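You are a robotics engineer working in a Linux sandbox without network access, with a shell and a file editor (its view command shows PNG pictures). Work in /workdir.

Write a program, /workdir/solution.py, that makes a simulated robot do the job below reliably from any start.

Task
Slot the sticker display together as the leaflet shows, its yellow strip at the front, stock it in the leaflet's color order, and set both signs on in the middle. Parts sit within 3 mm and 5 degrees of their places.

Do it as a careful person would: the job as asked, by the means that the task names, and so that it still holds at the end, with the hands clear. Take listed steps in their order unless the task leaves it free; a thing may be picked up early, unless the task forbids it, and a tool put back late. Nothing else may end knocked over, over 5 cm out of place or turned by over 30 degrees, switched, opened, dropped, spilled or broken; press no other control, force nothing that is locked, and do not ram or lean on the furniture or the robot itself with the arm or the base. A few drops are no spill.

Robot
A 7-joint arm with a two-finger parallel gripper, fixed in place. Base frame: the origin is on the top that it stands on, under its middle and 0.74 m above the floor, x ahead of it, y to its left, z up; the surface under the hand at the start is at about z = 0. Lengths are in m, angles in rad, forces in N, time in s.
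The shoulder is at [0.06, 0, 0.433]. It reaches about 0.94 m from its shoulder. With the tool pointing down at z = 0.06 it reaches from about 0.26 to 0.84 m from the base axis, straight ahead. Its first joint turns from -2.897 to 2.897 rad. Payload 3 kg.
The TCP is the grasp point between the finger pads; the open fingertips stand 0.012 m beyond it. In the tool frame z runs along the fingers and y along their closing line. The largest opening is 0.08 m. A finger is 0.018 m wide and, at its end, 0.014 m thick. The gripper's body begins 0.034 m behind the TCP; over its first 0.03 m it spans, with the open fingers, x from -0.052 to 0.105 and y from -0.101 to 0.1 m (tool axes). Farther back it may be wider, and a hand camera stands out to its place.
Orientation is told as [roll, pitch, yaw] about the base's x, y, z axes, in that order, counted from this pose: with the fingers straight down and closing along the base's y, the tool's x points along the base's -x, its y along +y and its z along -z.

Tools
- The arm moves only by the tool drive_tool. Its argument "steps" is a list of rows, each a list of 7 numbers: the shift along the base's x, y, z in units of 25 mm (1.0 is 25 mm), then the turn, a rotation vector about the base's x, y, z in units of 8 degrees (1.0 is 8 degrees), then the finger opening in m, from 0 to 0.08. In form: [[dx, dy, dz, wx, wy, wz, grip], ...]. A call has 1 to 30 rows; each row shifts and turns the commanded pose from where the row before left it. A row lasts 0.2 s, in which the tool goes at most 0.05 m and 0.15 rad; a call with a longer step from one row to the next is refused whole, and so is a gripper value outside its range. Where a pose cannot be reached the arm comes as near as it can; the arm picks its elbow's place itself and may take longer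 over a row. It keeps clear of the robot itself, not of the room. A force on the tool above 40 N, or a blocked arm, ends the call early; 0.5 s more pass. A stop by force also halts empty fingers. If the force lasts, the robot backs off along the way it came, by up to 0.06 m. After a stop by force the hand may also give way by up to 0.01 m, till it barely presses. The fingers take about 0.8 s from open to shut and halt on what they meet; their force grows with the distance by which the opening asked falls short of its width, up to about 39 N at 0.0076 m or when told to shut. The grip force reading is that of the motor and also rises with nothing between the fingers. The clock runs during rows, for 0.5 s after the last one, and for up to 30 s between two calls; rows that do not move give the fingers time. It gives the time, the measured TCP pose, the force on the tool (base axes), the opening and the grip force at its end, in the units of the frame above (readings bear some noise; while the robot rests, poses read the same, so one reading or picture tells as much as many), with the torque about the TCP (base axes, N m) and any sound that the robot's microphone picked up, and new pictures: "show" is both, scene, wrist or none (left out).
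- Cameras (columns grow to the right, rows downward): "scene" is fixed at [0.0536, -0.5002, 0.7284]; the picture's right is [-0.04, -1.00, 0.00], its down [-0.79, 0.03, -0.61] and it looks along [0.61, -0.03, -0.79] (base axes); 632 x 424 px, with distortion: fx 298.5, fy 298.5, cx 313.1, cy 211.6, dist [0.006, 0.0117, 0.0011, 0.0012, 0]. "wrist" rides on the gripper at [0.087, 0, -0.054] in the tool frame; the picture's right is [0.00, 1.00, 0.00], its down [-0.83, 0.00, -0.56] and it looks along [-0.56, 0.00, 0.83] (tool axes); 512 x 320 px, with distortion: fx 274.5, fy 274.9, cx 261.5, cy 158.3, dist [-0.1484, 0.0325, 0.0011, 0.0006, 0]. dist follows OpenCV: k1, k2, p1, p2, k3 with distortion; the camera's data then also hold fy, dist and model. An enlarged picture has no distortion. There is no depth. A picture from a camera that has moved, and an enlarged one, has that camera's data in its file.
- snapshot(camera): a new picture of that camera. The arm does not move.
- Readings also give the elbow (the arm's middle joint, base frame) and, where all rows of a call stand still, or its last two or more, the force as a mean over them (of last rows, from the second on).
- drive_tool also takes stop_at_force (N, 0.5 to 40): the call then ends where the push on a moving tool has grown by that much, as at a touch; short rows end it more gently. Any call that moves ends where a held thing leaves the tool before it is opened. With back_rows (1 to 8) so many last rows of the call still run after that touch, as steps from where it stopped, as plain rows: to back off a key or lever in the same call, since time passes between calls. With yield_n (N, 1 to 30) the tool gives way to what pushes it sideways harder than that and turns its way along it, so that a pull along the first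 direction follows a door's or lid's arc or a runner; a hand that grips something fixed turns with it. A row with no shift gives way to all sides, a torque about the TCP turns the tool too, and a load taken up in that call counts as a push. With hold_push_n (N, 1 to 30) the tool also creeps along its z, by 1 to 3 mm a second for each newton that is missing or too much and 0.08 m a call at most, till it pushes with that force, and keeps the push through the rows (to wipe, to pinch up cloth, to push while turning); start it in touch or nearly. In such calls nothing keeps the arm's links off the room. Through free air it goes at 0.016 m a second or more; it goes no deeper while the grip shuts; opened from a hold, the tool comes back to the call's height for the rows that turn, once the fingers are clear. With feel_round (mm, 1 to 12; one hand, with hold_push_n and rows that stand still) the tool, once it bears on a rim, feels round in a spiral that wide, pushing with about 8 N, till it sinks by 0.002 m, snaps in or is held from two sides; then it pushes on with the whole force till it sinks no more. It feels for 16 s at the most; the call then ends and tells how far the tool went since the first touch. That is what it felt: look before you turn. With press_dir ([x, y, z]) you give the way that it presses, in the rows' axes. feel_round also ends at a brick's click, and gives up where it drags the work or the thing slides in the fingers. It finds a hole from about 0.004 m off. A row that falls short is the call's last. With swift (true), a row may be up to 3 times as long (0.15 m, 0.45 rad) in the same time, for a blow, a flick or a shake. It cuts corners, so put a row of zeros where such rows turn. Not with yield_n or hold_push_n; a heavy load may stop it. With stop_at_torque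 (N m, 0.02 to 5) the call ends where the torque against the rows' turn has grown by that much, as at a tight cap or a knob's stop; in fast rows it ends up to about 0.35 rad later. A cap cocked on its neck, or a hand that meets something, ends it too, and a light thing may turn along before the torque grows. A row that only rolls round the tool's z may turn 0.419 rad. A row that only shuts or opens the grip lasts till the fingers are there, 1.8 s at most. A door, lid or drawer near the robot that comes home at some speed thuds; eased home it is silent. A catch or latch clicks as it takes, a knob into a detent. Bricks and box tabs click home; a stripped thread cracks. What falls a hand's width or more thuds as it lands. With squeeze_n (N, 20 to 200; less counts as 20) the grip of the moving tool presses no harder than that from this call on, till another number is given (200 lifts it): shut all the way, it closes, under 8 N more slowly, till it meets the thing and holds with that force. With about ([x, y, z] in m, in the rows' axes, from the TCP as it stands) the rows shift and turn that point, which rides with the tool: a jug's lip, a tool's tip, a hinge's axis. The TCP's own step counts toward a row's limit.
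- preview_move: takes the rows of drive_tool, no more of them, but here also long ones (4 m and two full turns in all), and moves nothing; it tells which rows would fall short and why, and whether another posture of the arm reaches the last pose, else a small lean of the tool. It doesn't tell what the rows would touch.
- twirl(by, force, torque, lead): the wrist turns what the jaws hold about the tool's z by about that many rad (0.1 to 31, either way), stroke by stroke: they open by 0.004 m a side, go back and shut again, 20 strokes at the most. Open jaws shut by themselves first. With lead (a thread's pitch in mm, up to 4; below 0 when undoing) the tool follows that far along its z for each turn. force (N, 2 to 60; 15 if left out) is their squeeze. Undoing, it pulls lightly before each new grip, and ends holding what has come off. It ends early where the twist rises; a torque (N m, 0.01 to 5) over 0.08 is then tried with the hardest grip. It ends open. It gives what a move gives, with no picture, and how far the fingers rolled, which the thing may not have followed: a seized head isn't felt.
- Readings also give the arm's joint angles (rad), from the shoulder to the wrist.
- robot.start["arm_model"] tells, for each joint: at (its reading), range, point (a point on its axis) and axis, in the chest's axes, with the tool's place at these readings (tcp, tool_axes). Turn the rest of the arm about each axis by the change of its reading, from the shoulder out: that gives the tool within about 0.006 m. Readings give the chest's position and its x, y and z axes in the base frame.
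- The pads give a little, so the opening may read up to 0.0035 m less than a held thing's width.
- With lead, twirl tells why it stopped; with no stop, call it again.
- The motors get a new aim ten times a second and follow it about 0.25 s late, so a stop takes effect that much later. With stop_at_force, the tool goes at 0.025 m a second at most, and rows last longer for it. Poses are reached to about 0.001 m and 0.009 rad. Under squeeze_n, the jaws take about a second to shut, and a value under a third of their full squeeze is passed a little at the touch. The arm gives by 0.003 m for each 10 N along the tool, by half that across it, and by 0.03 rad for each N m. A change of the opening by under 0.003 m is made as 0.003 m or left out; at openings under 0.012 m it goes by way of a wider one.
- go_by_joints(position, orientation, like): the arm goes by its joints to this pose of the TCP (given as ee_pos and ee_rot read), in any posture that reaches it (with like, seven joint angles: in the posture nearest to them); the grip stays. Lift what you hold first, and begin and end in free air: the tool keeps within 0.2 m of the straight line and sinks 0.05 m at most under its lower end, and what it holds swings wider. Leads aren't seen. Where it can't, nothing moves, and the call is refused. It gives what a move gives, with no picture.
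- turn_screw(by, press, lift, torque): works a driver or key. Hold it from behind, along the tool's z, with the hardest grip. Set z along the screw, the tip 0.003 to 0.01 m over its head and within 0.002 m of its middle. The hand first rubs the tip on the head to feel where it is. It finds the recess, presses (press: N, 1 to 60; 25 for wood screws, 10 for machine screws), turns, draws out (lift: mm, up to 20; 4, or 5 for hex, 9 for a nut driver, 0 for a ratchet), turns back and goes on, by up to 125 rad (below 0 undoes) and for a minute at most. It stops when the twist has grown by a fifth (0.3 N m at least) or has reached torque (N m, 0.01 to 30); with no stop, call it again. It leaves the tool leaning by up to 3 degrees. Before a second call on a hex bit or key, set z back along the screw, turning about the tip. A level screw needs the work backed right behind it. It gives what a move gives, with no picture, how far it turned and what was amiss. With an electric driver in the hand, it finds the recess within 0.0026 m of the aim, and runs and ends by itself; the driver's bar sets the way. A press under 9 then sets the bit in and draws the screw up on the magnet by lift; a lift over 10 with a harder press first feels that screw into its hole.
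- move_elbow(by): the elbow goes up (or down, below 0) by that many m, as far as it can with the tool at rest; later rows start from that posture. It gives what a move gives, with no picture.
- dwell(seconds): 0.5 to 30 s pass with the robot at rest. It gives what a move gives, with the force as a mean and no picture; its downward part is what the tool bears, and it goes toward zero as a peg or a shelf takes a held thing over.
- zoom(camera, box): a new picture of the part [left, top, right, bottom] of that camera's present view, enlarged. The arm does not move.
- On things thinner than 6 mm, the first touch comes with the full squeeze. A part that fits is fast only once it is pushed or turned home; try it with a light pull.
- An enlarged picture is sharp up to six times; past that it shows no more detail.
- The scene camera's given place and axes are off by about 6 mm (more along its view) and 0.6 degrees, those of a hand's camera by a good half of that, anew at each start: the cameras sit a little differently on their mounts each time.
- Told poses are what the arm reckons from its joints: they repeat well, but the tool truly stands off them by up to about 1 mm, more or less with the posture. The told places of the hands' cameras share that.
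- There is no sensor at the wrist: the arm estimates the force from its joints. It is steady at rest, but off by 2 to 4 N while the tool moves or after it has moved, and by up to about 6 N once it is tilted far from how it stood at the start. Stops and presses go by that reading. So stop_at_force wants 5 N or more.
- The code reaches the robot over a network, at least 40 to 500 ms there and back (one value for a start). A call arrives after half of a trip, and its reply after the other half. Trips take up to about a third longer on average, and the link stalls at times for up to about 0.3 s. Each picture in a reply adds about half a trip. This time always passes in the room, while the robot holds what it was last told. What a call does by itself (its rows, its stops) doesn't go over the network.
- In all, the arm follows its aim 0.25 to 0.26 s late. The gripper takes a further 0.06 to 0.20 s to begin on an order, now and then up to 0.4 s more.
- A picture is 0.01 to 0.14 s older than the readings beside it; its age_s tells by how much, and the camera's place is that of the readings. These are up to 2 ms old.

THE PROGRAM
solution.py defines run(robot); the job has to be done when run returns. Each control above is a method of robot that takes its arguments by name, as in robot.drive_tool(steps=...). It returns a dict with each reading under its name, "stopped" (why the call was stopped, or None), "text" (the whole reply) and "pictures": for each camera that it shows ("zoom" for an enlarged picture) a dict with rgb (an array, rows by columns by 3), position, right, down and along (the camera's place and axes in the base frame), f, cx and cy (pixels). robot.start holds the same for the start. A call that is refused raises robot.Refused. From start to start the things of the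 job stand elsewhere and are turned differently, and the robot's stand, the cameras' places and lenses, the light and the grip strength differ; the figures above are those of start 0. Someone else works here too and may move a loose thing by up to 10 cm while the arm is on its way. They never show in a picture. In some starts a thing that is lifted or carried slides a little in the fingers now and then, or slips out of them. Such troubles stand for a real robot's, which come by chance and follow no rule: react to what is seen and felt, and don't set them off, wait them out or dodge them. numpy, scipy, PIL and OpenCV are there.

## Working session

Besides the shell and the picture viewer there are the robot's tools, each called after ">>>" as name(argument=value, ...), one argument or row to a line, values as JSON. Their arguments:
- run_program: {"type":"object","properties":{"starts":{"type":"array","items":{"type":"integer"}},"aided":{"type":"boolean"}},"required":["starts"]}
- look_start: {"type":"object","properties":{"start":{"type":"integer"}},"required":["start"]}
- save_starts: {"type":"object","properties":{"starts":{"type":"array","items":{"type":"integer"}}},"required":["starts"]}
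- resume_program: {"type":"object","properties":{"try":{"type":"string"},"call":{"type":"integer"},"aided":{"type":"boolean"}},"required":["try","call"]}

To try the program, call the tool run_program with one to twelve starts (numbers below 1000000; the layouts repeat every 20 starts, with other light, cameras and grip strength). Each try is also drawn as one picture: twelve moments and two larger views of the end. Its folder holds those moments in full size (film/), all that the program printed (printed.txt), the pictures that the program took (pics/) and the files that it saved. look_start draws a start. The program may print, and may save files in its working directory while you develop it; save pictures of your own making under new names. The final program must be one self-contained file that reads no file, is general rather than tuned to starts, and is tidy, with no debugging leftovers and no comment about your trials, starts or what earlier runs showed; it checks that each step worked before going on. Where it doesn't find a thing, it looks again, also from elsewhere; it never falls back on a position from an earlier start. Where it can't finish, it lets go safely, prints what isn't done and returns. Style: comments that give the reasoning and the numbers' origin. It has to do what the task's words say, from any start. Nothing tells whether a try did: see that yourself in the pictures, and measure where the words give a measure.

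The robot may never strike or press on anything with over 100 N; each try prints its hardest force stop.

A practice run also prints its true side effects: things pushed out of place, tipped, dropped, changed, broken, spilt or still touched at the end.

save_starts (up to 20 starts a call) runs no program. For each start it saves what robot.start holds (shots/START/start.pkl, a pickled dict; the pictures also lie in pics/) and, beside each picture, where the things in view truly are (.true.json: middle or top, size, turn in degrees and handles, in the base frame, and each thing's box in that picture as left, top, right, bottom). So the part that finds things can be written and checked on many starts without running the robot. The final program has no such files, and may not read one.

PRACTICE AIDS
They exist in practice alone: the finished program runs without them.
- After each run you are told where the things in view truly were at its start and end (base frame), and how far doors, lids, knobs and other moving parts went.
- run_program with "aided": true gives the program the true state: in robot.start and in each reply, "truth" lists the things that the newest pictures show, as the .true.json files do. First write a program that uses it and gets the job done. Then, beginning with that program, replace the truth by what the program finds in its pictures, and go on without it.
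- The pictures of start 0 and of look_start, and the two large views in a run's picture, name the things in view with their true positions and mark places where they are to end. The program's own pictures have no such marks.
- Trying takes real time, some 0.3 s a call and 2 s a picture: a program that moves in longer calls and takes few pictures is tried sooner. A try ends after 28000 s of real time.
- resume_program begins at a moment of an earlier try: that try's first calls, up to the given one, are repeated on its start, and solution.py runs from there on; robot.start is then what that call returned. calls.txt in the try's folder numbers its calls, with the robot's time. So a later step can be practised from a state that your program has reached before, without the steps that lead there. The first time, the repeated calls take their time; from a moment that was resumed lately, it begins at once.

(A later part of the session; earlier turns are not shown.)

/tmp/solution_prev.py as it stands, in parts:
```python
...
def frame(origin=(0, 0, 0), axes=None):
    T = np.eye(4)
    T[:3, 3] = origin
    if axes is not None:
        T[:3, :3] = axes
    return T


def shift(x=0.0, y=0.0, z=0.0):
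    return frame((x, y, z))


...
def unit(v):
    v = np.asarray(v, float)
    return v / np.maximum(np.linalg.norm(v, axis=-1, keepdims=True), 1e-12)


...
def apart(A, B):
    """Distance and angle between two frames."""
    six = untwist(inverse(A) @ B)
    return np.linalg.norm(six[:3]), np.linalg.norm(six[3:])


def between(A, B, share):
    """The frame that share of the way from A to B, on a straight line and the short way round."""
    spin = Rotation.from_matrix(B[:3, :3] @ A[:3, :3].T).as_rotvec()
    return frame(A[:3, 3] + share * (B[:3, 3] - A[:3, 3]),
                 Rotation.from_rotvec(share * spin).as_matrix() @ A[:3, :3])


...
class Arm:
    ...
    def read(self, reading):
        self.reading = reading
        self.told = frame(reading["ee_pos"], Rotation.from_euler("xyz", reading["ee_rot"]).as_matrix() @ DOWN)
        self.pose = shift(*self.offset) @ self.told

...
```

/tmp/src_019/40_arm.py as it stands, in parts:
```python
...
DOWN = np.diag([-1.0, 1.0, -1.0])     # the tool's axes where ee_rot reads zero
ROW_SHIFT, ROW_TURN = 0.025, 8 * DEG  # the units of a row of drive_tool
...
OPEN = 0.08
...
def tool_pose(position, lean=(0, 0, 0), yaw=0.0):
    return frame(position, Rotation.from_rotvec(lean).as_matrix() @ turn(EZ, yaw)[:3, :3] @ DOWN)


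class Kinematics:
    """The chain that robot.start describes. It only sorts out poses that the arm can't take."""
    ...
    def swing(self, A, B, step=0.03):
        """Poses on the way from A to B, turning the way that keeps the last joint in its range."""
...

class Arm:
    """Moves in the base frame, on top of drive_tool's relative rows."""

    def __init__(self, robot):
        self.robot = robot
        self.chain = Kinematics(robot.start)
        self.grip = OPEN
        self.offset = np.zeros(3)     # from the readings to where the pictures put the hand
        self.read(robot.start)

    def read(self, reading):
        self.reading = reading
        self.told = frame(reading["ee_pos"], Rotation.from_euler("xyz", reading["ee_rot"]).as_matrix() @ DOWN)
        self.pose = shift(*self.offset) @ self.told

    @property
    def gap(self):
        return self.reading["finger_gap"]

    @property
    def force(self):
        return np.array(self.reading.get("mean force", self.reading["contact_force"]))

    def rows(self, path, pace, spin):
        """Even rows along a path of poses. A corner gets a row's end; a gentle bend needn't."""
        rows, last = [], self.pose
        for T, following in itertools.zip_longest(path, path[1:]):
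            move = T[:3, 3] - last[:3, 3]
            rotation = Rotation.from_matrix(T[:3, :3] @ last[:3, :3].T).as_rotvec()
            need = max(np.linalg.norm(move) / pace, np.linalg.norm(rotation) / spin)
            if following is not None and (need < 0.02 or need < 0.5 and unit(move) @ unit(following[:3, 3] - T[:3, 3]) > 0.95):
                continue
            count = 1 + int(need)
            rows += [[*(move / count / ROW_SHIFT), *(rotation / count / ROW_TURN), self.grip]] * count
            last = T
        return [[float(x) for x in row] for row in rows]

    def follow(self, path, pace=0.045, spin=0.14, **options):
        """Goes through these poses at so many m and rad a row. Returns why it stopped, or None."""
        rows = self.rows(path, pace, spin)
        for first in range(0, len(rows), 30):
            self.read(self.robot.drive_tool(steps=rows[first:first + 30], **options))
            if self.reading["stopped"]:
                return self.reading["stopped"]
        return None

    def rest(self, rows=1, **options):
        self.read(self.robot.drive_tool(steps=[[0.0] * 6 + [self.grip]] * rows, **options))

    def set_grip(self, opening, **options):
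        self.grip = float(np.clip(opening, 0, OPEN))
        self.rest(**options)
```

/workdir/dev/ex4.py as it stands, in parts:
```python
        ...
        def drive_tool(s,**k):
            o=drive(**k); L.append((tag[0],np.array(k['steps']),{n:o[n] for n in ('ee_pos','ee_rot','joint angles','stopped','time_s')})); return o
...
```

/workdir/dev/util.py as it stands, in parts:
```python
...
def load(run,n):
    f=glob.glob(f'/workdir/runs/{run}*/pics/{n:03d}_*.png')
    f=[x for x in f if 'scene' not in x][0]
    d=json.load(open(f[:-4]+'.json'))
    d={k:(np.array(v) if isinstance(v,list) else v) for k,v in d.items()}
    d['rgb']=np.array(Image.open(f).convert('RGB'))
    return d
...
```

```bash
cd /workdir && cat dev/hooks.py dev/off.py; cat /tmp/dry.py
```

```text
# ---- dev hooks (not part of the final program)
import time as _time, pickle as _pickle, traceback as _tb, os as _os, json as _json
_CFG = _json.load(open('/workdir/dev/cfg.json'))
_LOG = open("log.txt", "w")
_S = dict(n=0, truth=[], job=None, t0=_time.time(), k=0, sim=0)
class _Stop(BaseException): pass
def log(*a):
    print(f"[{_S['n']:3d} {_S['sim']:4.0f}s]", *a, file=_LOG, flush=True)
def _f(v, k=1000, d=1):
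    return "(" + " ".join(f"{x*k:.{d}f}" for x in np.ravel(v)) + ")"
def _six(T):
    s = untwist(T); return _f(s[:3]) + _f(s[3:], 1 / DEG)
class _Robot:
    def __init__(self, r, start): self.r = r; self.start = start; self.Refused = r.Refused
    def __getattr__(self, name):
        fn = getattr(self.r, name)
        def call(**kw):
            if _time.time() - _S['t0'] > _CFG['real']: raise _Stop('watchdog')
            if _S['n'] - _S.get('n0', 0) >= _CFG.get('calls', 1e9): raise _Stop('calls')
            out = fn(**kw); _S['n'] += 1; _S['sim'] = out.get('time_s', _S['sim'])
            if out.get('truth'): _S['truth'] = out['truth']
            if name == 'drive_tool':
                _S['text'] = out['text']
                if out['stopped'] and 'stop_at_force' not in kw or out['stopped'] and 'force' not in str(out['stopped']) and 'touch' not in str(out['stopped']): log('STOPPED', out['stopped'], '|', out['text'][:300].replace('\n', ' '))
                for line in out['text'].split('\n'):
                    if 'sound' in line.lower() or 'heard' in line.lower(): log('SOUND', line)
            return out
        return call
def _wrap(cls, name, after=None, before=None):
    fn = getattr(cls, name)
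    def w(self, *a, **k):
        ctx = before(self, *a, **k) if before else None
        try: out = fn(self, *a, **k)
        except Trouble as e:
            if not getattr(e, 'logged', 0):
                log('TROUBLE in', name, ':', e); e.logged = 1
                if 'short' in str(e): log('   goal', _f(a[0][-1][:3, 3]) if name == 'move' else '', 'text', _S['text'].replace('\n', ' ')[:900])
            raise
        if after: after(self, ctx, out, *a, **k)
        return out
    setattr(cls, name, w)
def _state(self):
    return dict(gap=self.arm.gap, error=self.camera.error, gain=self.camera.gain, hand=self.arm.pose, reading={k: v for k, v in self.arm.reading.items() if k in ('ee_pos', 'ee_rot', 'finger_gap', 'time_s', 'joint angles')},
                things={t.name: t.pose for t in self.backdrop() + [self.mat] if t.name != 'holder'}, holders=[(t.shape.size[0], t.pose) for t in self.holders], placed=[p.name for p in self.parts if p.placed],
                held=self.held and self.held.name, bare=self.bare.votes.astype(np.float16), grasp=self.grasp, truth=_S['truth'], mount=self.mount, offset=self.arm.offset, held_gap=self.held_gap, taken_from=self.taken_from,
                sequence=[p.name for p in self.sequence], last_seen={p.name: p.last_seen for p in self.parts}, grip=self.arm.grip, ceiling=self.ceiling)
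def _restore(job, d):
    job.by = {t.name: t for t in job.parts + [job.base, job.leaflet, job.mat, job.table, job.pedestal]}
    for name, pose in d['things'].items(): job.by[name].pose = pose
    job.holders = [Thing('holder', holder_shape(l / MM), P) for l, P in d['holders']]
    for name in d['placed']: job.by[name].placed = True
    job.held = job.by[d['held']] if d['held'] else None; job.grasp = d['grasp']; job.held_gap = d.get('held_gap', d['gap']); job.taken_from = d.get('taken_from')
    job.camera.error, job.camera.gain, job.ceiling = d['error'], d['gain'], d.get('ceiling', 0.135)
    job.mount, job.arm.offset, job.arm.grip = d.get('mount', job.mount), d.get('offset', np.zeros(3)), d.get('grip', OPEN)
    job.bare.votes = d['bare'].astype(float)
    if 'sequence' in d: job.sequence = [job.by[n] for n in d['sequence']]
    for i, p in enumerate(job.sequence[9:-1]): assign(p, i // 3, 2 - i % 3)
    for n, v in d.get('last_seen', {}).items(): job.by[n].last_seen = v
def _dump(self, view, name):
    _pickle.dump(dict(_state(self), rgb=view.rgb.astype(np.uint8), told=view.told, f=view.f, centre=view.centre), open(f"{name}{_S['n']:03d}.pkl", "wb"))
_wrap(Bench, 'snap', lambda self, ctx, view, *a, **k: _dump(self, view, 'view'))
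def _true(self, part):
    key = {'side': 'side', 'rail': 'rail', 'box': part.name.split()[0]}.get(part.name.split()[1], part.name.split()[0])
    L = _S['truth'] if isinstance(_S['truth'], list) else _S['truth'].get('things', [])
    L = [t for t in L if key in t['name'] and 'centre' in t]
    if not L or part.pose is None: return ''
    t = min(L, key=lambda t: np.linalg.norm(t['centre'] - part.middle))
    return ' TRUE-est ' + _f(self.base.pose[:3, :3].T @ (t['centre'] - part.middle), d=0) + ' tilt %s/%.0f' % (t.get('tilt'), np.arccos(np.clip(part.pose[2, 2], -1, 1)) / DEG) + ' yaw %.0f' % ((t['yaw'] - heading(part.pose[:3, 0]) / DEG + 45) % 90 - 45)
def _track(self, before, out, part, view, *a):
    if out is False or (out and (apart(before, part.pose)[0] > 0.003 or apart(before, part.pose)[1] > 0.05)):
        log('  track', part.name, out, 'merit %.2f' % _S.get('merit', 0), _six(inverse(before) @ part.pose), _true(self, part))
_wrap(Job, 'track', _track, lambda self, part, view, *a: part.pose)
_refine = refine
def refine(*a):
    _S['merit'] = _refine(*a); return _S['merit']
_fit = fit
def fit(*a):
    out = _fit(*a); _S['share'] = out[0]; return out
_wrap(Bench, 'seek', lambda self, c, out, part, *a, **k: _S.get('started') and log('  seek', part.name, out, out and _f(part.middle), _true(self, part)))
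def _sd(self, before, out, view):
    d = apart(before, self.base.pose)
    if not out or _S['share'] < 0.8 or d[0] > 0.0007 or d[1] > 0.004: log('  display', out, 'share %.2f' % _S['share'], _six(inverse(before) @ self.base.pose))
_wrap(Job, 'sight_display', _sd, lambda self, view: self.base.pose)
def _sh(self, before, out, view):
    log('  held merit %.2f' % out, _six(inverse(before) @ self.grasp), 'gap %.1f' % (self.arm.gap * 1000), _true(self, self.held))
    if _CFG.get('scene') and self.held:
        v = View(self.robot.start['pictures']['scene'], Camera()); u = v.project(self.held.middle)
        u = np.clip(u, (66, 44), (566, 380)); box = [int(x) for x in np.r_[u - (66, 44), u + (66, 44)]]
        _dump(self, View(self.robot.zoom(camera='scene', box=box)['pictures']['zoom'], Camera()), 'scene')
_wrap(Job, 'sight_held', _sh, lambda self, view: self.grasp)
def _lower(self, c, out, goal, *a):
    T = inverse(self.base.pose)
    log('  lower h=%.1f' % (out * 1000), 'off', _f((T[:3, :3] @ (self.held.pose[:3, 3] - goal[:3, 3]))[:2]), 'F', _f(T[:3, :3] @ self.arm.force, 1, 0), '' if self.arm.reading['stopped'] else 'free')
_wrap(Job, 'lower', _lower)
def _take(self, c, out, part, plan):
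    log('  took', part.name, _f(plan.grasp.tool[:3, 3], d=0), 'w %.0f open %.0f gap %.1f lean %.0f roll %.0f price %.2f' % (plan.grasp.width * 1000, plan.opening * 1000, self.arm.gap * 1000, lean_of(self.arm.pose) / DEG, plan.grasp.roll / DEG, plan.price), 'r %.2f' % np.linalg.norm(self.arm.pose[:2, 3]), c)
def _pre(self, part):
    _S['started'] = 1; log(part.name.upper(), 'real %.0f cpu %.0f' % (_time.time() - _S['t0'], _time.process_time()))
    _pickle.dump(_state(self), open(f"state{_S['n']:03d}.pkl", "wb"))
    if part.name == _CFG.get('until'): raise _Stop('until')
_wrap(Job, 'take', _take, lambda self, part, plan: _true(self, part))
_wrap(Job, 'advance', None, _pre)
_wrap(Job, 'set_down', lambda self, c, out, goal, gap: log('  parked at', _f(apply(inverse(self.base.pose), goal[:3, 3]), d=0), 'up', goal[2, :3].round(1)))
_wrap(Bench, 'lose', None, lambda self, part: log('  LOST', part.name))
def _insp(self, c, out, part, views):
    d = self.misplacement(part)
    log('  inspect', part.name, 'ok' if out else 'BAD', len(views), 'merit %.2f %.1f mm %.1f deg' % (_S['merit'], d[0] * 1000, d[1] / DEG), _f(apply(inverse(self.base.pose), part.pose[:3, 3]) - np.array(part.place) * MM), _true(self, part))
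_wrap(Job, 'inspect', _insp)
def _refit(self, before, out, part, view):
    if self.arm.pose[2, 3] < part.middle[2] + 0.075 and np.linalg.norm((self.arm.pose[:3, 3] - part.middle)[:2]) < 0.06 and part is _S.get('taking'):
        log('  last look %.2f' % out, _six(inverse(before) @ part.pose), _true(self, part))
_wrap(Job, 'refit', _refit, lambda self, part, view: part.pose)
_wrap(Job, 'take', lambda *a: _S.update(taking=None), lambda self, part, plan: _S.update(taking=part))
_wrap(Job, 'face', lambda self, c, out, box: c[0] and log('  faced', box.name, 'turned %.0f' % (apart(c[1], box.pose)[1] / DEG), _true(self, box)), lambda self, box: (box.in_doubt, box.pose))
_wrap(Job, 'recover', None, lambda self: log('  RECOVER', self.held and self.held.name))
_wrap(Job, 'review', None, lambda self: log('REVIEW'))
_wrap(Job, 'strayed', lambda self, c, out, part, view: out and log('  strayed?', part.name))
for _n in ('insert', 'approach', 'hover', 'travel', 'move', 'find', 'plan'): _wrap(Job, _n)
_run = run
def run(robot):
    start = robot.start
    if 'arm_model' not in start or start['time_s'] > 1:
        def _when(folder, n): return float([l for l in open(f'{folder}/calls.txt') if l.split()[0] == str(n)][0].split()[1])
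        folder, n = min(_CFG['resume'], key=lambda r: abs(_when(*r) - start['time_s'])); _S['n'] = n; _S['n0'] = n
        log('RESUMED', folder, n, start.get('time_s'), start.get('joint angles'))
        start = _pickle.load(open(f'{folder}/start.pkl', 'rb'))
        f = f'{folder}/state{n:03d}.pkl'
        d = _pickle.load(open(f if _os.path.exists(f) else f'{folder}/view{n:03d}.pkl', 'rb'))
        def prepare(job):
            _S['started'] = 1; _restore(job, d); job.arm.read(robot.start if 'ee_pos' in robot.start else dict(start, **d['reading']))
        Job.prepare = prepare
    _pickle.dump(start, open('start.pkl', 'wb'))
    try: _run(_Robot(robot, start))
    except _Stop as e: log('STOP', e)
    except Exception: log(_tb.format_exc()); raise
    log('END real %.0f' % (_time.time() - _S['t0']))
# offline helpers: load solution + a saved view as a Job
import sys, os, pickle, glob, time
sys.path.insert(0,'/workdir/dev')
exec(''.join(open(f).read() for f in sorted(glob.glob('/workdir/src/*.py'))))
from util import save
class FakeRobot:
    def __init__(s,start): s.start=start
_h=open('/workdir/dev/hooks.py').read(); exec(_h[_h.index('def _restore'):_h.index('def _dump')])
def load_view(run,n=None,kind='view'):
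    d0=glob.glob(f'/workdir/runs/{run}')[0]
    f=sorted(glob.glob(d0+'/view*.pkl'))[-1] if n is None else f'{d0}/{kind}{n:03d}.pkl'
    d=pickle.load(open(f,'rb'))
    st=d0+'/start.pkl'
    job=Job(FakeRobot(pickle.load(open(st if os.path.exists(st) else f"/workdir/shots/{int(d0.split('start')[-1])%20}/start.pkl",'rb'))))
    _restore(job,d); H=d['hand']
    job.arm.read(dict(job.arm.reading,finger_gap=d['gap'])); job.arm.pose=H; job.truth=d['truth']
    if 'rgb' not in d: return job,None
    T=d['told']
    view=View(dict(rgb=d['rgb'],position=T[:3,3],right=T[:3,0],down=T[:3,1],along=T[:3,2],f=d['f'],cx=d['centre'][0],cy=d['centre'][1]),job.camera if kind=='view' else Camera(),Thing('hand',fingers_shape(round(d['gap']/MM*2)/2),H))
    return job,view
def draw(view,things,scale=2):
    im=np.clip(view.rgb,0,255).astype(np.uint8); im=cv2.resize(im,None,fx=scale,fy=scale,interpolation=cv2.INTER_CUBIC)
    for t in things:
        P,sl,off=edge_offsets(view,t,[o for o in things if o is not t],2)
        for q,o in zip((view.project(P)+.5)*scale-.5,off): cv2.circle(im,tuple(int(x) for x in np.round(q)),0,(0,255,0) if abs(o)<0.8 else (255,0,255),-1)
    return np.ascontiguousarray(im[::-1,::-1])
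def dry_run(job,verbose=True):
    order=job.sequence
    for w in order:
        for k in range(6):
            if w.placed: break
            t=time.time()
            try: part,plan,last=job.plan(w)
            except Trouble as e:
                print('   FAIL',e,'r %.2f'%np.linalg.norm(w.middle[:2]),f3(apply(inverse(job.base.pose),w.middle),d=0),'t %.1f'%(time.time()-t)); w.pose=job.places(w)[0]; w.placed=True; break
            l=lean_of(plan.grasp.over(part.pose))/DEG
            if verbose or not last or l>1 or plan.price>1: print('  ',w.name,'|',part.name if part is not w else '','' if last else 'PARK '+f3(apply(inverse(job.base.pose),plan.goal[:3,3]),d=0),f3(plan.grasp.tool[:3,3],d=0),'w %.0f'%(plan.grasp.width*1000),'lean %.0f %.0f'%(l,lean_of(plan.goal@plan.grasp.tool)/DEG),'roll %.0f'%(plan.grasp.roll/DEG),'price %.2f open %.0f t %.1f'%(plan.price,plan.opening*1000,time.time()-t))
            part.pose=plan.goal; part.placed=last
        else: print('   LOOP',w.name)
def f3(v,k=1000,d=1): return "("+" ".join(f"{x*k:.{d}f}" for x in np.ravel(v))+")"
def six(T):
    s=untwist(T); return f3(s[:3])+f3(s[3:],1/DEG)
if __name__=='__main__':
    # off.py run scale cols n n n : overlays with the poses known at the next saved view
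    run,scale,cols=sys.argv[1],int(sys.argv[2]),int(sys.argv[3]); ims=[]
    for n in sys.argv[4:]:
        job,view=load_view(run,int(n)); ims.append(draw(view,job.things(),scale) if scale>1 else np.ascontiguousarray(view.rgb.astype(np.uint8)[::-1,::-1]))
        cv2.putText(ims[-1],n,(4,14),0,0.5,(255,0,255),1)
    save('a',ims,cols)
exec(open('/workdir/dev/off.py').read().split("if __name__")[0])
for run in sys.argv[1:]:
    d0=f'/workdir/runs/{run}'; st=sorted(glob.glob(d0+'/state*.pkl'))
    if not st: print(run,'no state'); continue
    job,_=load_view(run,int(st[0][-7:-4]),'state')
    print('==',run,[p.name for p in job.parts if p.pose is None])
    if any(p.pose is None for p in job.parts): continue
    dry_run(job,True)
```

```bash
cd /workdir && cat runs/019*/log.txt runs/018*/log.txt | grep STOPPED | cut -c12-260 | sed 's/[0-9.-]\+/N/g' | cut -c1-200 | sort | uniq -c | sort -rn | head -12; echo; for d in runs/019* runs/018*; do echo $d $(awk '/ real /{cur=$0; sub(/^\[[^]]*\] /,"",cur); sub(/ real.*/,"",cur)} /track.*False/{x=$0; sub(/^\[[^]]*\] +track /,"",x); sub(/ False.*/,"",x); printf "%s>%s; ", cur, x}' $d/log.txt | cut -c1-200); done; cat dev/ex4.py | head -50
```

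```text
      9  STOPPED stopped in row N: the held thing left the tool; the commanded pose is now the measured one | time_s: N ee_pos: [N, N, N] ee_rot: [N, N, N] contact_force: [N, N, N] torque: [N, N, N] finger_ga
      4  STOPPED stopped in row N: the arm was blocked; the commanded pose is now the measured one | time_s: N ee_pos: [N, N, N] ee_rot: [N, N, N] contact_force: [N, N, N] torque: [N, N, N] finger_gap: N
      2  STOPPED stopped in row N: the held thing left the tool; the commanded pose is now the measured one | time_s: N ee_pos: [N, N, N] ee_rot: [N, N, N] contact_force: [N, N, N] torque: [N, N, N] finger_g
      2  STOPPED stopped in row N: the held thing left the tool; the commanded pose is now the measured one | time_s: N ee_pos: [N, N, N] ee_rot: [N, N, N] contact_force: [N, N, N] torque: [N, N, N] finger
      1  STOPPED stopped in row N: the held thing left the tool; the commanded pose is now the measured one | time_s: N ee_pos: [N, N, N] ee_rot: [N, N, N] contact_force: [N, N, N] torque: [N, N, N] finger_
      1  STOPPED stopped in row N: the held thing left the tool; the commanded pose is now the measured one | time_s: N ee_pos: [N, N, N] ee_rot: [N, N, N] contact_force: [N, N, N] torque: [N, N, N] fing
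      1  STOPPED stopped in row N: the force on the tool passed its limit at N N (the readings are from after the stop); the commanded pose is now the measured one | time_s: N ee_pos: [N, N, N] ee_rot: [N, N,
      1  STOPPED stopped in row N: the arm was blocked; the commanded pose is now the measured one | time_s: N ee_pos: [N, N, N] ee_rot: [N, N, N] contact_force: [N, N, N] torque: [N, N, N] finger_gap: N gr
      1  STOPPED stopped in row N: the arm was blocked (hand on something outside); the commanded pose is now the measured one | time_s: N ee_pos: [N, N, N] ee_rot: [N, N, N] contact_force: [N, N, N] torque: 

runs/019_start61
runs/019_start62
runs/019_start64 TEAL BOX>red box; GREEN BOX>red box;
runs/019_start66
runs/019_start67
runs/019_start68
runs/019_start70
runs/019_start71
runs/019_start73
runs/019_start74
runs/019_start75
runs/019_start77
runs/018_start40
runs/018_start41
runs/018_start42
runs/018_start43
runs/018_start45
runs/018_start47
runs/018_start50 LOW STEP>low step;
runs/018_start51 LOW STEP>low step; LOW STEP>yellow box; LOW STEP>yellow box; LOW STEP>yellow box; LOW STEP>yellow box;
runs/018_start53
runs/018_start54
runs/018_start55 RED BOX>brown box;
runs/018_start57

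import pickle
def run(robot):
    A=Arm(robot); rng=np.random.default_rng(1); L=[]
    th={t['name']:t for t in robot.start['truth']}
    bp=th['back panel']; yaw=np.round(bp['yaw']/45)*45*DEG
    B=frame(bp['centre'])@turn(EZ,yaw)@shift(0.25,-0.045,-0.005)
    drive=robot.drive_tool; tag=['go']
    class R:
        def drive_tool(s,**k):
            o=drive(**k); L.append((tag[0],np.array(k['steps']),{n:o[n] for n in ('ee_pos','ee_rot','joint angles','stopped','time_s')})); return o
    A.robot=R()
    A.set_grip(0.0,squeeze_n=20)
    T=tool_pose(apply(B,(0,0,0.2)),yaw=yaw); A.follow(A.chain.swing(A.pose,T))
    T=tool_pose(apply(B,(0,-0.02,0.05)),yaw=yaw); A.follow([T])
    def go(rows,**o): A.read(A.robot.drive_tool(steps=[[*(np.array(r[:3])/25),*(np.array(r[3:] or (0,0,0))/8),0.0] for r in rows],**o))
    at=np.zeros(6); tag[0]='rand'
    for k in range(40):
        to=np.r_[rng.uniform(-8,8,3),rng.uniform(-2,2,3)*(k>=25)]; go([list(to-at)]); at=to
        if k%5==0: tag[0]='rest'; go([[0,0,0]]); tag[0]='rand'
    go([list(-at)]); tag[0]='down'
    for k in range(6): go([[0,0,-3.3]])
    tag[0]='go'; A.follow([tool_pose(apply(B,(0,-0.02,0.012+0.014)),yaw=yaw)])
    for rep in range(4):
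        for pause in (0,1,2):
            s=np.array([np.cos(rep*np.pi/2+yaw),np.sin(rep*np.pi/2+yaw),0])*3
            tag[0]='out'; go([list(s)]); tag[0]='touch%d'%pause
            z0=A.pose[2,3]; h=(z0-B[2,3]-0.012)*1000
            go([[0,0,-(h-4)/2]]*2+[[-s[0],-s[1],-1]]+[[0,0,0]]*pause+[[0,0,-4.7]]*3,stop_at_force=6)
            tag[0]='up'; go([[0,0,(z0-A.pose[2,3])*1000]])
    tag[0]='go'; A.follow([shift(z=.15)@A.pose])
    pickle.dump((robot.start['ee_pos'],robot.start['ee_rot'],yaw,L,robot.start['arm_model'],{k:robot.start['pictures']['scene'][k] for k in ('right','down','along')}),open('aim.pkl','wb'))
    T=tool_pose((0.55,0,0.45)); A.follow(A.chain.swing(A.pose,T)); print(A.reading['joint angles'])
    for like in ([2.3,-.5,-2.5,2.0,0,.8,-.3],[0,0,0,2.0,0,.8,0],[1.5,0,-1.5,2.0,0,.8,0],[0,0,0,2.0,0,.8,0]):
        try:
            o=robot.go_by_joints(position=A.reading['ee_pos'],orientation=A.reading['ee_rot'],like=like); A.read(o); print(o['text'].replace('\n',' ')[:600])
        except robot.Refused as e: print('refused',e)
    print(np.round(robot.start['arm_model']['range'],2).tolist())
```

```bash
cd /workdir && ls runs | tail -20; cat runs/021*/printed.txt | cut -c1-400 | tail -30; grep -h -m3 -A2 "stop" runs/019_start62/calls.txt | cut -c1-300 | head; tail -3 runs/019_start62/log.txt
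```

```text
018_start53
018_start54
018_start55
018_start57
019_start61
019_start62
019_start64
019_start66
019_start67
019_start68
019_start70
019_start71
019_start73
019_start74
019_start75
019_start77
020_start73
021_start0
021_start15
021_start2
[0.222, -0.188, -0.211, 2.229, -0.045, 1.098, 0.04]
time_s: 105.9 ee_pos: [0.5504, 0.0002, 0.4498] ee_rot: [-0.005, 0.0, -0.005] contact_force: [-1.6, -3.3, -1.0] torque: [0.29, -0.29, -0.01] finger_gap: 0.0 grasp_force: 7.6 joint angles: [2.22, 0.291, -2.279, 2.224, 0.239, 1.121, -0.182] elbow: [0.0859, 0.0687, 0.7509] chest position: [-0.0, -0.0002, 0.433] chest axes: [[1.0, 0.0, 0.0], [0.0, 1.0, 0.0], [0.0, 0.0, 1.0]]
time_s: 110.5 ee_pos: [0.5505, 0.0006, 0.4491] ee_rot: [-0.003, 0.0, -0.002] contact_force: [0.8, -2.2, -1.0] torque: [0.26, 0.0, -0.1] finger_gap: 0.0 grasp_force: 8.2 joint angles: [0.002, -0.183, 0.0, 2.231, -0.003, 1.094, 0.005] elbow: [0.0829, -0.0002, 0.759] chest position: [-0.0, -0.0002, 0.433] chest axes: [[1.0, 0.0, 0.0], [0.0, 1.0, 0.0], [0.0, 0.0, 1.0]]
time_s: 112.9 ee_pos: [0.5509, 0.0001, 0.449] ee_rot: [-0.002, 0.002, 0.0] contact_force: [-0.7, -1.3, -1.6] torque: [0.12, -0.1, 0.12] finger_gap: 0.0 grasp_force: 7.8 joint angles: [1.026, -0.326, -0.951, 2.22, -0.293, 1.134, 0.227] elbow: [0.089, -0.0822, 0.7479] chest position: [-0.0, -0.0002, 0.433] chest axes: [[1.0, 0.0, 0.0], [0.0, 1.0, 0.0], [0.0, 0.0, 1.0]]
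time_s: 115.4 ee_pos: [0.5509, 0.0003, 0.4485] ee_rot: [0.0, 0.0, -0.004] contact_force: [-2.6, -0.6, 0.3] torque: [0.09, -0.4, 0.09] finger_gap: 0.0 grasp_force: 7.4 joint angles: [0.002, -0.183, 0.0, 2.231, 0.0, 1.093, 0.003] elbow: [0.084, 0.0, 0.759] chest position: [-0.0, -0.0002, 0.433] chest axes: [[1.0, 0.0, 0.0], [0.0, 1.0, 0.0], [0.0, 0.0, 1.0]]
[[-2.86, 2.86], [-1.73, 1.73], [-2.86, 2.86], [0.1, 3.04], [-2.86, 2.86], [-0.58, 3.12], [-3.65, 2.08]]
[-0.054, -0.187, 0.052, 2.234, 0.014, 1.091, -0.007]
time_s: 111.7 ee_pos: [0.5501, 0.0005, 0.4493] ee_rot: [0.0, -0.005, 0.0] contact_force: [1.4, -0.5, -0.7] torque: [0.07, 0.18, -0.01] finger_gap: 0.0 grasp_force: 0.0 joint angles: [2.224, 0.293, -2.285, 2.229, 0.248, 1.115, -0.19] elbow: [0.085, 0.07, 0.7509] chest position: [-0.0001, -0.0002, 0.4329] chest axes: [[1.0, 0.0, 0.0], [0.0, 1.0, 0.0], [0.0, 0.0, 1.0]] stops so far: 3, the hardest at
time_s: 116.4 ee_pos: [0.5495, 0.0005, 0.4494] ee_rot: [0.002, -0.007, -0.002] contact_force: [1.5, -0.2, -0.1] torque: [0.06, 0.38, -0.03] finger_gap: 0.0 grasp_force: 0.1 joint angles: [0.024, -0.19, -0.023, 2.239, -0.003, 1.087, 0.005] elbow: [0.081, -0.001, 0.759] chest position: [-0.0001, -0.0002, 0.4329] chest axes: [[1.0, 0.0, 0.0], [0.0, 1.0, 0.0], [0.0, 0.0, 1.0]] stops so far: 3, the har
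time_s: 118.9 ee_pos: [0.5496, 0.0003, 0.4496] ee_rot: [0.0, -0.009, -0.004] contact_force: [0.3, 0.2, 1.7] torque: [-0.1, 0.13, 0.14] finger_gap: 0.0 grasp_force: 0.0 joint angles: [1.019, -0.339, -0.942, 2.231, -0.304, 1.126, 0.239] elbow: [0.0859, -0.0851, 0.747] chest position: [-0.0001, -0.0002, 0.4329] chest axes: [[1.0, 0.0, 0.0], [0.0, 1.0, 0.0], [0.0, 0.0, 1.0]] stops so far: 3, the harde
time_s: 121.4 ee_pos: [0.5497, 0.0003, 0.4498] ee_rot: [-0.005, -0.009, -0.003] contact_force: [-0.6, 0.1, 0.7] torque: [-0.04, 0.01, 0.23] finger_gap: 0.0 grasp_force: 0.0 joint angles: [0.012, -0.192, -0.009, 2.239, -0.007, 1.086, 0.009] elbow: [0.0808, -0.0008, 0.759] chest position: [-0.0001, -0.0002, 0.4329] chest axes: [[1.0, 0.0, 0.0], [0.0, 1.0, 0.0], [0.0, 0.0, 1.0]] stops so far: 3, the 
[[-2.86, 2.86], [-1.73, 1.73], [-2.86, 2.86], [0.1, 3.04], [-2.86, 2.86], [-0.58, 3.12], [-3.65, 2.08]]
[-0.581, -0.216, 0.548, 2.227, 0.127, 1.103, -0.101]
time_s: 121.1 ee_pos: [0.5511, -0.0011, 0.4498] ee_rot: [0.0, -0.003, 0.004] contact_force: [-1.5, -1.2, 0.8] torque: [0.08, -0.1, 0.15] finger_gap: 0.0003 grasp_force: 0.0 joint angles: [2.218, 0.29, -2.281, 2.224, 0.244, 1.119, -0.195] elbow: [0.0861, 0.069, 0.7513] chest position: [-0.0001, -0.0, 0.4329] chest axes: [[1.0, 0.0, 0.0], [0.0, 1.0, 0.0], [0.0, 0.0, 1.0]] stops so far: 3, the hardes
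time_s: 125.8 ee_pos: [0.5515, -0.001, 0.4495] ee_rot: [0.002, -0.001, 0.004] contact_force: [-1.7, -0.2, 2.3] torque: [-0.03, -0.15, 0.15] finger_gap: 0.0003 grasp_force: 0.1 joint angles: [0.007, -0.182, -0.009, 2.229, 0.0, 1.094, -0.005] elbow: [0.084, -0.001, 0.759] chest position: [-0.0001, -0.0, 0.4329] chest axes: [[1.0, 0.0, 0.0], [0.0, 1.0, 0.0], [0.0, 0.0, 1.0]] stops so far: 3, the hard
time_s: 128.4 ee_pos: [0.5514, -0.0011, 0.4498] ee_rot: [0.003, 0.002, 0.0] contact_force: [-3.2, -0.5, -0.2] torque: [-0.04, -0.34, 0.1] finger_gap: 0.0003 grasp_force: 0.2 joint angles: [1.026, -0.326, -0.955, 2.217, -0.288, 1.134, 0.222] elbow: [0.0887, -0.0831, 0.7479] chest position: [-0.0001, -0.0, 0.4329] chest axes: [[1.0, 0.0, 0.0], [0.0, 1.0, 0.0], [0.0, 0.0, 1.0]] stops so far: 3, the h
time_s: 131.1 ee_pos: [0.5509, -0.0009, 0.4494] ee_rot: [0.004, 0.003, 0.003] contact_force: [-2.0, -0.3, 0.5] torque: [-0.07, -0.24, 0.19] finger_gap: 0.0003 grasp_force: 0.1 joint angles: [0.0, -0.18, -0.003, 2.225, 0.003, 1.101, -0.007] elbow: [0.0851, 0.0002, 0.7591] chest position: [-0.0001, -0.0, 0.4329] chest axes: [[1.0, 0.0, 0.0], [0.0, 1.0, 0.0], [0.0, 0.0, 1.0]] stops so far: 3, the har
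[[-2.86, 2.86], [-1.73, 1.73], [-2.86, 2.86], [0.1, 3.04], [-2.86, 2.86], [-0.58, 3.12], [-3.65, 2.08]]
[363  632s]   inspect header sign ok 2 merit 1.76 1.1 mm 0.3 deg (-0.7 0.6 -0.2) 
[363  632s]   RECOVER None
[366  637s] END real 3112
```

```bash
cd /workdir && cat > /tmp/moved.py <<'E'
import glob,pickle,numpy as np,sys
for d in sorted(glob.glob(sys.argv[1])):
    last={}; out=[]
    st=pickle.load(open(d+'/start.pkl','rb'))
    seq=[(0,dict(truth=st.get('truth',[]),held=None,hand=np.eye(4),placed=[]))]+[(int(f[-7:-4]),pickle.load(open(f,'rb'))) for f in sorted(glob.glob(d+'/view*.pkl'))]
    log=open(d+'/log.txt').read().split('\n')
    took=[(int(l[1:4]),' '.join(l.split('took ')[1].split()[:2])) for l in log if ' took ' in l]
    for n,v in seq:
        L=v['truth'] if isinstance(v['truth'],list) else v['truth'].get('things',[])
        names=[t['name'] for t in L]
        for t in L:
            if 'centre' not in t or names.count(t['name'])>1: continue
            c=np.array(t['centre']); k=t['name']
            if k in last and np.linalg.norm(c-last[k][1])>0.006:
                n0=last[k][0]
                tk=[nm for m,nm in took if n0-12<=m<=n+6]
                if not any(any(w in k for w in ([nm.split()[0]] if 'box' in nm else nm.split())) for nm in tk) : out.append(f"{k} {n0}->{n} {np.linalg.norm(c-last[k][1])*1000:.0f}mm")
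            last[k]=(n,c)
    print(d[-11:],out[:8])
E
python /tmp/moved.py 'runs/01[89]_*'
```

```text
018_start40 []
018_start41 []
018_start42 []
018_start43 []
018_start45 []
018_start47 []
018_start50 ['low step 27->33 59mm']
018_start51 ['low step 28->34 60mm']
018_start53 []
018_start54 []
018_start55 []
018_start57 []
019_start61 ['teal sticker box 279->283 8mm', 'teal sticker box 283->291 8mm', 'green sticker box 357->375 188mm']
019_start62 []
019_start64 ['red sticker box 269->273 9mm', 'green sticker box 454->472 208mm']
019_start66 ['purple sticker box 393->411 222mm']
019_start67 ['red sticker box 314->327 6mm', 'red sticker box 327->345 153mm', 'purple sticker box 536->546 81mm']
019_start68 ['low step 27->29 48mm', 'red sticker box 266->284 214mm', 'red sticker box 306->312 77mm', 'purple sticker box 398->402 9mm', 'purple sticker box 402->410 9mm']
019_start70 []
019_start71 ['red sticker box 341->347 82mm', 'green sticker box 468->472 8mm', 'green sticker box 472->480 8mm']
019_start73 []
019_start74 []
019_start75 []
019_start77 []
```

```bash
cd /workdir && python - <<'E'
import pickle
L=pickle.load(open('runs/021_start2/aim.pkl','rb'))[3]
print({l[2]['stopped'] for l in L if l[2]['stopped']})
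E
cat dev/tries.py; cat dev/slides.py | head -20; grep -n "box" runs/019_start62/log.txt | head -30 | cut -c1-170
```

```text
{"stopped in row 6: the force on the tool changed by as much as was asked; the commanded pose now lies on the row's line, as far along as the tool got", "stopped in row 7: the force on the tool changed by as much as was asked; the commanded pose now lies on the row's line, as far along as the tool got", 'stopped in row 6: the force on the tool passed its limit at 40 N (the readings are from after the stop); the commanded pose is now the measured one', "stopped in row 8: the force on the tool changed by as much as was asked; the commanded pose now lies on the row's line, as far along as the tool got", "stopped in row 5: the force on the tool changed by as much as was asked; the commanded pose now lies on the row's line, as far along as the tool got", 'stopped in row 8: the force on the tool passed its limit at 40 N (the readings are from after the stop); the commanded pose is now the measured one'}
import re,sys,glob,collections
R=collections.defaultdict(list)
for f in sorted(glob.glob(f'/workdir/runs/{sys.argv[1]}_start*/log.txt')):
    hs=[];name='';nb=0;s=f.split('start')[-1].split('/')[0]
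    for l in open(f):
        m=re.search(r'took (\w+ \w+) ',l)
        if m: name=m.group(1); hs=[]
        m=re.search(r'lower h=(\S+) off \((\S+) (\S+)\)',l)
        if m: hs.append(float(m.group(1)))
        if 'parked' in l: hs=[]
        if hs and ('inspect' in l or 'TROUBLE' in l):
            key=name if 'box' not in name else 'box %d'%nb
            if 'box' in name and ' ok ' in l: nb+=1
            R[key].append(s+':'+(','.join('%.0f'%h for h in hs[:7])+('..%d'%len(hs) if len(hs)>7 else '')) if len(hs)>1 else '.'); hs=[]
for k,v in R.items(): print(k,' '.join(v))
import re,sys,glob
for f in sorted(glob.glob(f'/workdir/runs/{sys.argv[1]}_start*/log.txt')):
    out=[];name='';n=0;prev=''
    L=open(f).read().split('\n')
    for i,l in enumerate(L):
        m=re.search(r'\] ([A-Z ]+) real',l)
        if m: name=m.group(1).lower(); stage='lift'
        m=re.search(r'took (\w+ \w+) \((.*?)\)',l)
        if m: name=m.group(1); n+=1; stage='carry'
        m=re.search(r'held merit (\S+) \((\S+) (\S+) (\S+)\)\((\S+) (\S+) (\S+)\)',l)
        if m:
            x,y,z,a,b,c=map(float,m.groups()[1:])
            if (x*x+z*z)**.5>2.2 or abs(b)>2: out.append(f'{name}/{stage} {(x*x+z*z)**.5:.0f}mm {b:.0f}d')
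        m=re.search(r'row (\d+): the held thing left.*ee_pos: \[(.*?)\]',l)
        if m: out.append(f'{name}/{stage} OUT z={m.group(2).split()[-1]}')
    print(f.split('/')[-2],n,'; '.join(out))
18:[ 65  130s]   took purple box (18 0 60) w 17 open 24 gap 16.4 lean 0 roll 0 price 0.71 r 0.53  TRUE-est (1 1 0) tilt 0/0 yaw 1
74:[192  348s]   took yellow box (0 0 60) w 46 open 64 gap 45.3 lean 0 roll 0 price 0.45 r 0.77  TRUE-est (1 1 0) tilt 0/0 yaw -0
77:[199  363s]   inspect yellow box ok 1 merit 1.56 1.7 mm 0.3 deg (1.3 -1.2 -0.4)  TRUE-est (1 1 1) tilt 0/0 yaw 0
81:[208  374s]   took orange box (0 0 63) w 17 open 35 gap 16.4 lean 0 roll 0 price 0.69 r 0.82  TRUE-est (0 1 0) tilt 0/0 yaw 0
84:[215  387s]   inspect orange box ok 1 merit 1.58 0.2 mm 0.2 deg (0.2 0.0 -0.2)  TRUE-est (0 2 -0) tilt 0/0 yaw 0
86:[217  390s]   strayed? brown box
87:[217  390s]   seek brown box False False 
90:[224  398s]   took red box (0 0 63) w 17 open 35 gap 16.4 lean 0 roll 0 price 0.68 r 0.61  TRUE-est (0 1 1) tilt 0/0 yaw 1
93:[231  410s]   inspect red box ok 1 merit 1.78 0.6 mm 0.4 deg (-0.3 -0.3 -0.3)  TRUE-est (0 1 0) tilt 0/0 yaw -0
97:[240  421s]   took blue box (0 0 60) w 46 open 64 gap 45.0 lean 0 roll 0 price 0.49 r 0.77  TRUE-est (0 2 0) tilt 0/0 yaw 0
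100:[247  435s]   inspect blue box ok 1 merit 1.60 1.1 mm 0.3 deg (0.3 0.9 -0.6)  TRUE-est (1 1 1) tilt 0/0 yaw 0
104:[259  457s]   took teal box (0 0 63) w 17 open 35 gap 16.4 lean 15 roll 0 price 1.56 r 0.88  TRUE-est (1 1 1) tilt 0/0 yaw 1
107:[267  476s]   inspect teal box ok 1 merit 1.73 1.1 mm 0.7 deg (-0.6 -1.1 -0.3)  TRUE-est (0 2 -0) tilt 0/0 yaw -0
111:[276  486s]   took green box (0 0 63) w 17 open 34 gap 16.4 lean 1 roll 0 price 0.53 r 0.68  TRUE-est (0 1 0) tilt 0/0 yaw 1
114:[283  498s]   inspect green box ok 1 merit 1.88 0.9 mm 0.1 deg (-0.7 -0.2 -0.4)  TRUE-est (1 1 1) tilt 0/0 yaw 0
118:[292  509s]   took brown box (0 0 60) w 46 open 64 gap 45.3 lean 15 roll 0 price 0.90 r 0.67 
121:[299  526s]   inspect brown box BAD 1 merit 1.53 3.8 mm 6.1 deg (2.4 5.6 -2.4) 
122:[302  535s]   inspect brown box ok 2 merit 1.40 1.4 mm 0.2 deg (0.8 1.1 -0.4) 
126:[311  548s]   took pink box (18 0 60) w 17 open 24 gap 16.4 lean 0 roll 0 price 1.13 r 0.77  TRUE-est (-0 1 1) tilt 0/0 yaw -0
139:[327  574s]   inspect pink box ok 1 merit 1.56 2.2 mm 0.2 deg (-2.0 0.5 -0.4)  TRUE-est (1 1 0) tilt 0/0 yaw 0
143:[336  586s]   took purple box (0 0 60) w 17 open 32 gap 16.4 lean 0 roll 0 price 0.40 r 0.54  TRUE-est (1 1 0) tilt 0/0 yaw 0
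146:[343  599s]   inspect purple box ok 1 merit 1.85 0.7 mm 0.3 deg (-0.4 -0.5 -0.2)  TRUE-est (0 1 -0) tilt 0/0 yaw 0
159:[363  632s]   inspect red box ok 2 merit 1.72 1.0 mm 0.4 deg (-0.8 -0.3 -0.5)  TRUE-est (1 1 1) tilt 0/0 yaw -0
160:[363  632s]   inspect brown box ok 2 merit 1.36 1.8 mm 0.2 deg (0.4 1.6 -0.6) 
161:[363  632s]   inspect orange box ok 2 merit 1.72 0.3 mm 0.1 deg (0.0 0.1 -0.3)  TRUE-est (0 1 1) tilt 0/0 yaw 0
162:[363  632s]   inspect yellow box ok 2 merit 1.48 1.7 mm 0.2 deg (1.2 -1.3 -0.5)  TRUE-est (1 1 1) tilt 0/0 yaw 0
163:[363  632s]   inspect green box ok 2 merit 1.54 1.2 mm 0.2 deg (-0.8 0.3 -0.8)  TRUE-est (1 0 1) tilt 0/0 yaw -1
164:[363  632s]   inspect teal box ok 2 merit 1.70 1.3 mm 0.6 deg (-0.9 -0.8 -0.5)  TRUE-est (0 1 1) tilt 0/0 yaw -0
165:[363  632s]   inspect blue box ok 2 merit 1.66 1.5 mm 0.3 deg (0.5 1.4 -0.6)  TRUE-est (0 1 1) tilt 0/0 yaw 0
166:[363  632s]   inspect purple box ok 2 merit 1.42 0.7 mm 0.1 deg (-0.2 -0.1 -0.7)  TRUE-est (-0 1 1) tilt 0/0 yaw 0
```

```bash
cd /workdir && python - <<'E'
s=open('src/40_arm.py').read()
i=s.index('class Arm:')
s=s[:i]+'''class Arm:
    """Moves in the base frame, on top of drive_tool's relative rows."""

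    def __init__(self, robot):
        self.robot = robot
        self.chain = Kinematics(robot.start)
        self.grip = OPEN
        self.offset = np.zeros(3)     # from the readings to where the pictures put the hand
        self.read(robot.start)
        # Rows add to the commanded pose, which no reading tells. The hand stands up to 0.5 mm off it, anew
        # after each move, so rows reckoned from the readings would add that error to the next one.
        self.aim = self.told

    def read(self, reading):
        self.reading = reading
        self.told = frame(reading["ee_pos"], Rotation.from_euler("xyz", reading["ee_rot"]).as_matrix() @ DOWN)
        self.pose = shift(*self.offset) @ self.told

    @property
    def gap(self):
        return self.reading["finger_gap"]

    @property
    def commanded(self):
        return shift(*self.offset) @ self.aim

    def drive(self, ends, **options):
        """One call, with a row for each of these poses (as the readings would tell them)."""
        legs = list(itertools.pairwise([self.aim, *ends]))
        rows = [[*(B[:3, 3] - A[:3, 3]) / ROW_SHIFT, *Rotation.from_matrix(B[:3, :3] @ A[:3, :3].T).as_rotvec() / ROW_TURN,
                 self.grip] for A, B in legs]
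        self.read(self.robot.drive_tool(steps=np.array(rows).tolist(), **options))
        stopped = self.reading["stopped"]
        if not stopped:
            self.aim = ends[-1]
        elif "row's line" in stopped:
            spots = [between(A, B, share) for A, B in legs for share in np.linspace(0, 1, 6)]
            self.aim = min(spots, key=lambda T: np.linalg.norm((T - self.told)[:3, 3]))
        else:
            self.aim = self.told
        return stopped

    def follow(self, path, pace=0.045, spin=0.14, **options):
        """Goes through these poses at so many m and rad a row, at most. Returns why it stopped, or None."""
        ends, feeling = [self.aim], "stop_at_force" in options
        path = shift(*-self.offset) @ np.array(path)
        for T, following in itertools.zip_longest(path, path[1:]):
            last = ends[-1]
            need = (np.array(apart(last, T)) / [pace, spin]).max()
            # In free air, a corner gets a row's end but a gentle bend needn't.
            if feeling or following is None or need > 0.5 or (
                    need > 0.02 and unit((T - last)[:3, 3]) @ unit((following - T)[:3, 3]) < 0.95):
                ends += [between(last, T, share) for share in np.linspace(0, 1, 2 + int(need))[1:]]
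        for first in range(1, len(ends), 30):
            if self.drive(ends[first:first + 30], **options):
                return self.reading["stopped"]
        if not feeling:     # the readings slowly correct the aim; twice their scatter off, they overrule it
            off = (np.array(apart(self.aim, self.told)) / [0.0008, 0.007]).max()
            self.aim = between(self.aim, self.told, max(0.2, 1 - 1 / max(off, 1)))
        return None

    def set_grip(self, opening, **options):
        self.grip = float(np.clip(opening, 0, OPEN))
        self.drive([self.aim], **options)

    def untangle(self):
        """Row by row the shoulder can wind itself up to a stop. Here, high over the middle of its reach,
        the arm has room to take its plainest posture."""
        self.follow(self.chain.swing(self.pose, tool_pose((0.55, 0, 0.45))))
        with contextlib.suppress(self.robot.Refused):
            self.read(self.robot.go_by_joints(position=self.reading["ee_pos"], orientation=self.reading["ee_rot"],
                                              like=[0, 0, 0, 2.0, 0, 0.8, 0]))
            self.aim = self.told
'''
open('src/40_arm.py','w').write(s)
E
python - <<'E'
import glob,pickle,numpy as np
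for d in sorted(glob.glob('/workdir/runs/019*')):
    J=[pickle.load(open(f,'rb'))['reading'].get('joint angles') for f in sorted(glob.glob(d+'/state*.pkl'))]
    print(d[-2:],' '.join('%.1f'%j[2] for j in J if j is not None))
E
```

```text
61 
62 
64 
66 
67 
68 
70 
71 
73 
74 
75 
77 
```

```bash
cd /workdir && python - <<'E'
import glob,pickle,numpy as np
st=pickle.load(open('runs/019_start62/start.pkl','rb')); print(st.keys())
d=pickle.load(open(sorted(glob.glob('runs/019_start62/state*.pkl'))[3],'rb')); print(d['reading'])
E
head -30 runs/019_start62/calls.txt | cut -c1-200 | tail -5; grep -h "RESUMED" runs/020*/log.txt; ls runs/019_start62 | grep -v pkl
```

```text
dict_keys(['stopped', 'text', 'time_s', 'ee_pos', 'ee_rot', 'contact_force', 'torque', 'finger_gap', 'grasp_force', 'joint angles', 'elbow', 'chest position', 'chest axes', 'truth', 'pictures', 'arm_model'])
{'time_s': 141.2, 'ee_pos': [0.3863, -0.4033, 0.1277], 'ee_rot': [0.002, 0.004, -1.045], 'finger_gap': 0.0226}
26 72.4 s zoom
27 75.1 s drive_tool
28 75.3 s zoom
29 77.3 s drive_tool
30 78.8 s drive_tool
[213    0s] RESUMED /workdir/runs/019_start73 213 388.1 [1.667, -0.731, -2.019, 2.389, -1.107, 0.728, -0.265]
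calls.txt
film
film.png
log.txt
pics
printed.txt
solution.py
```

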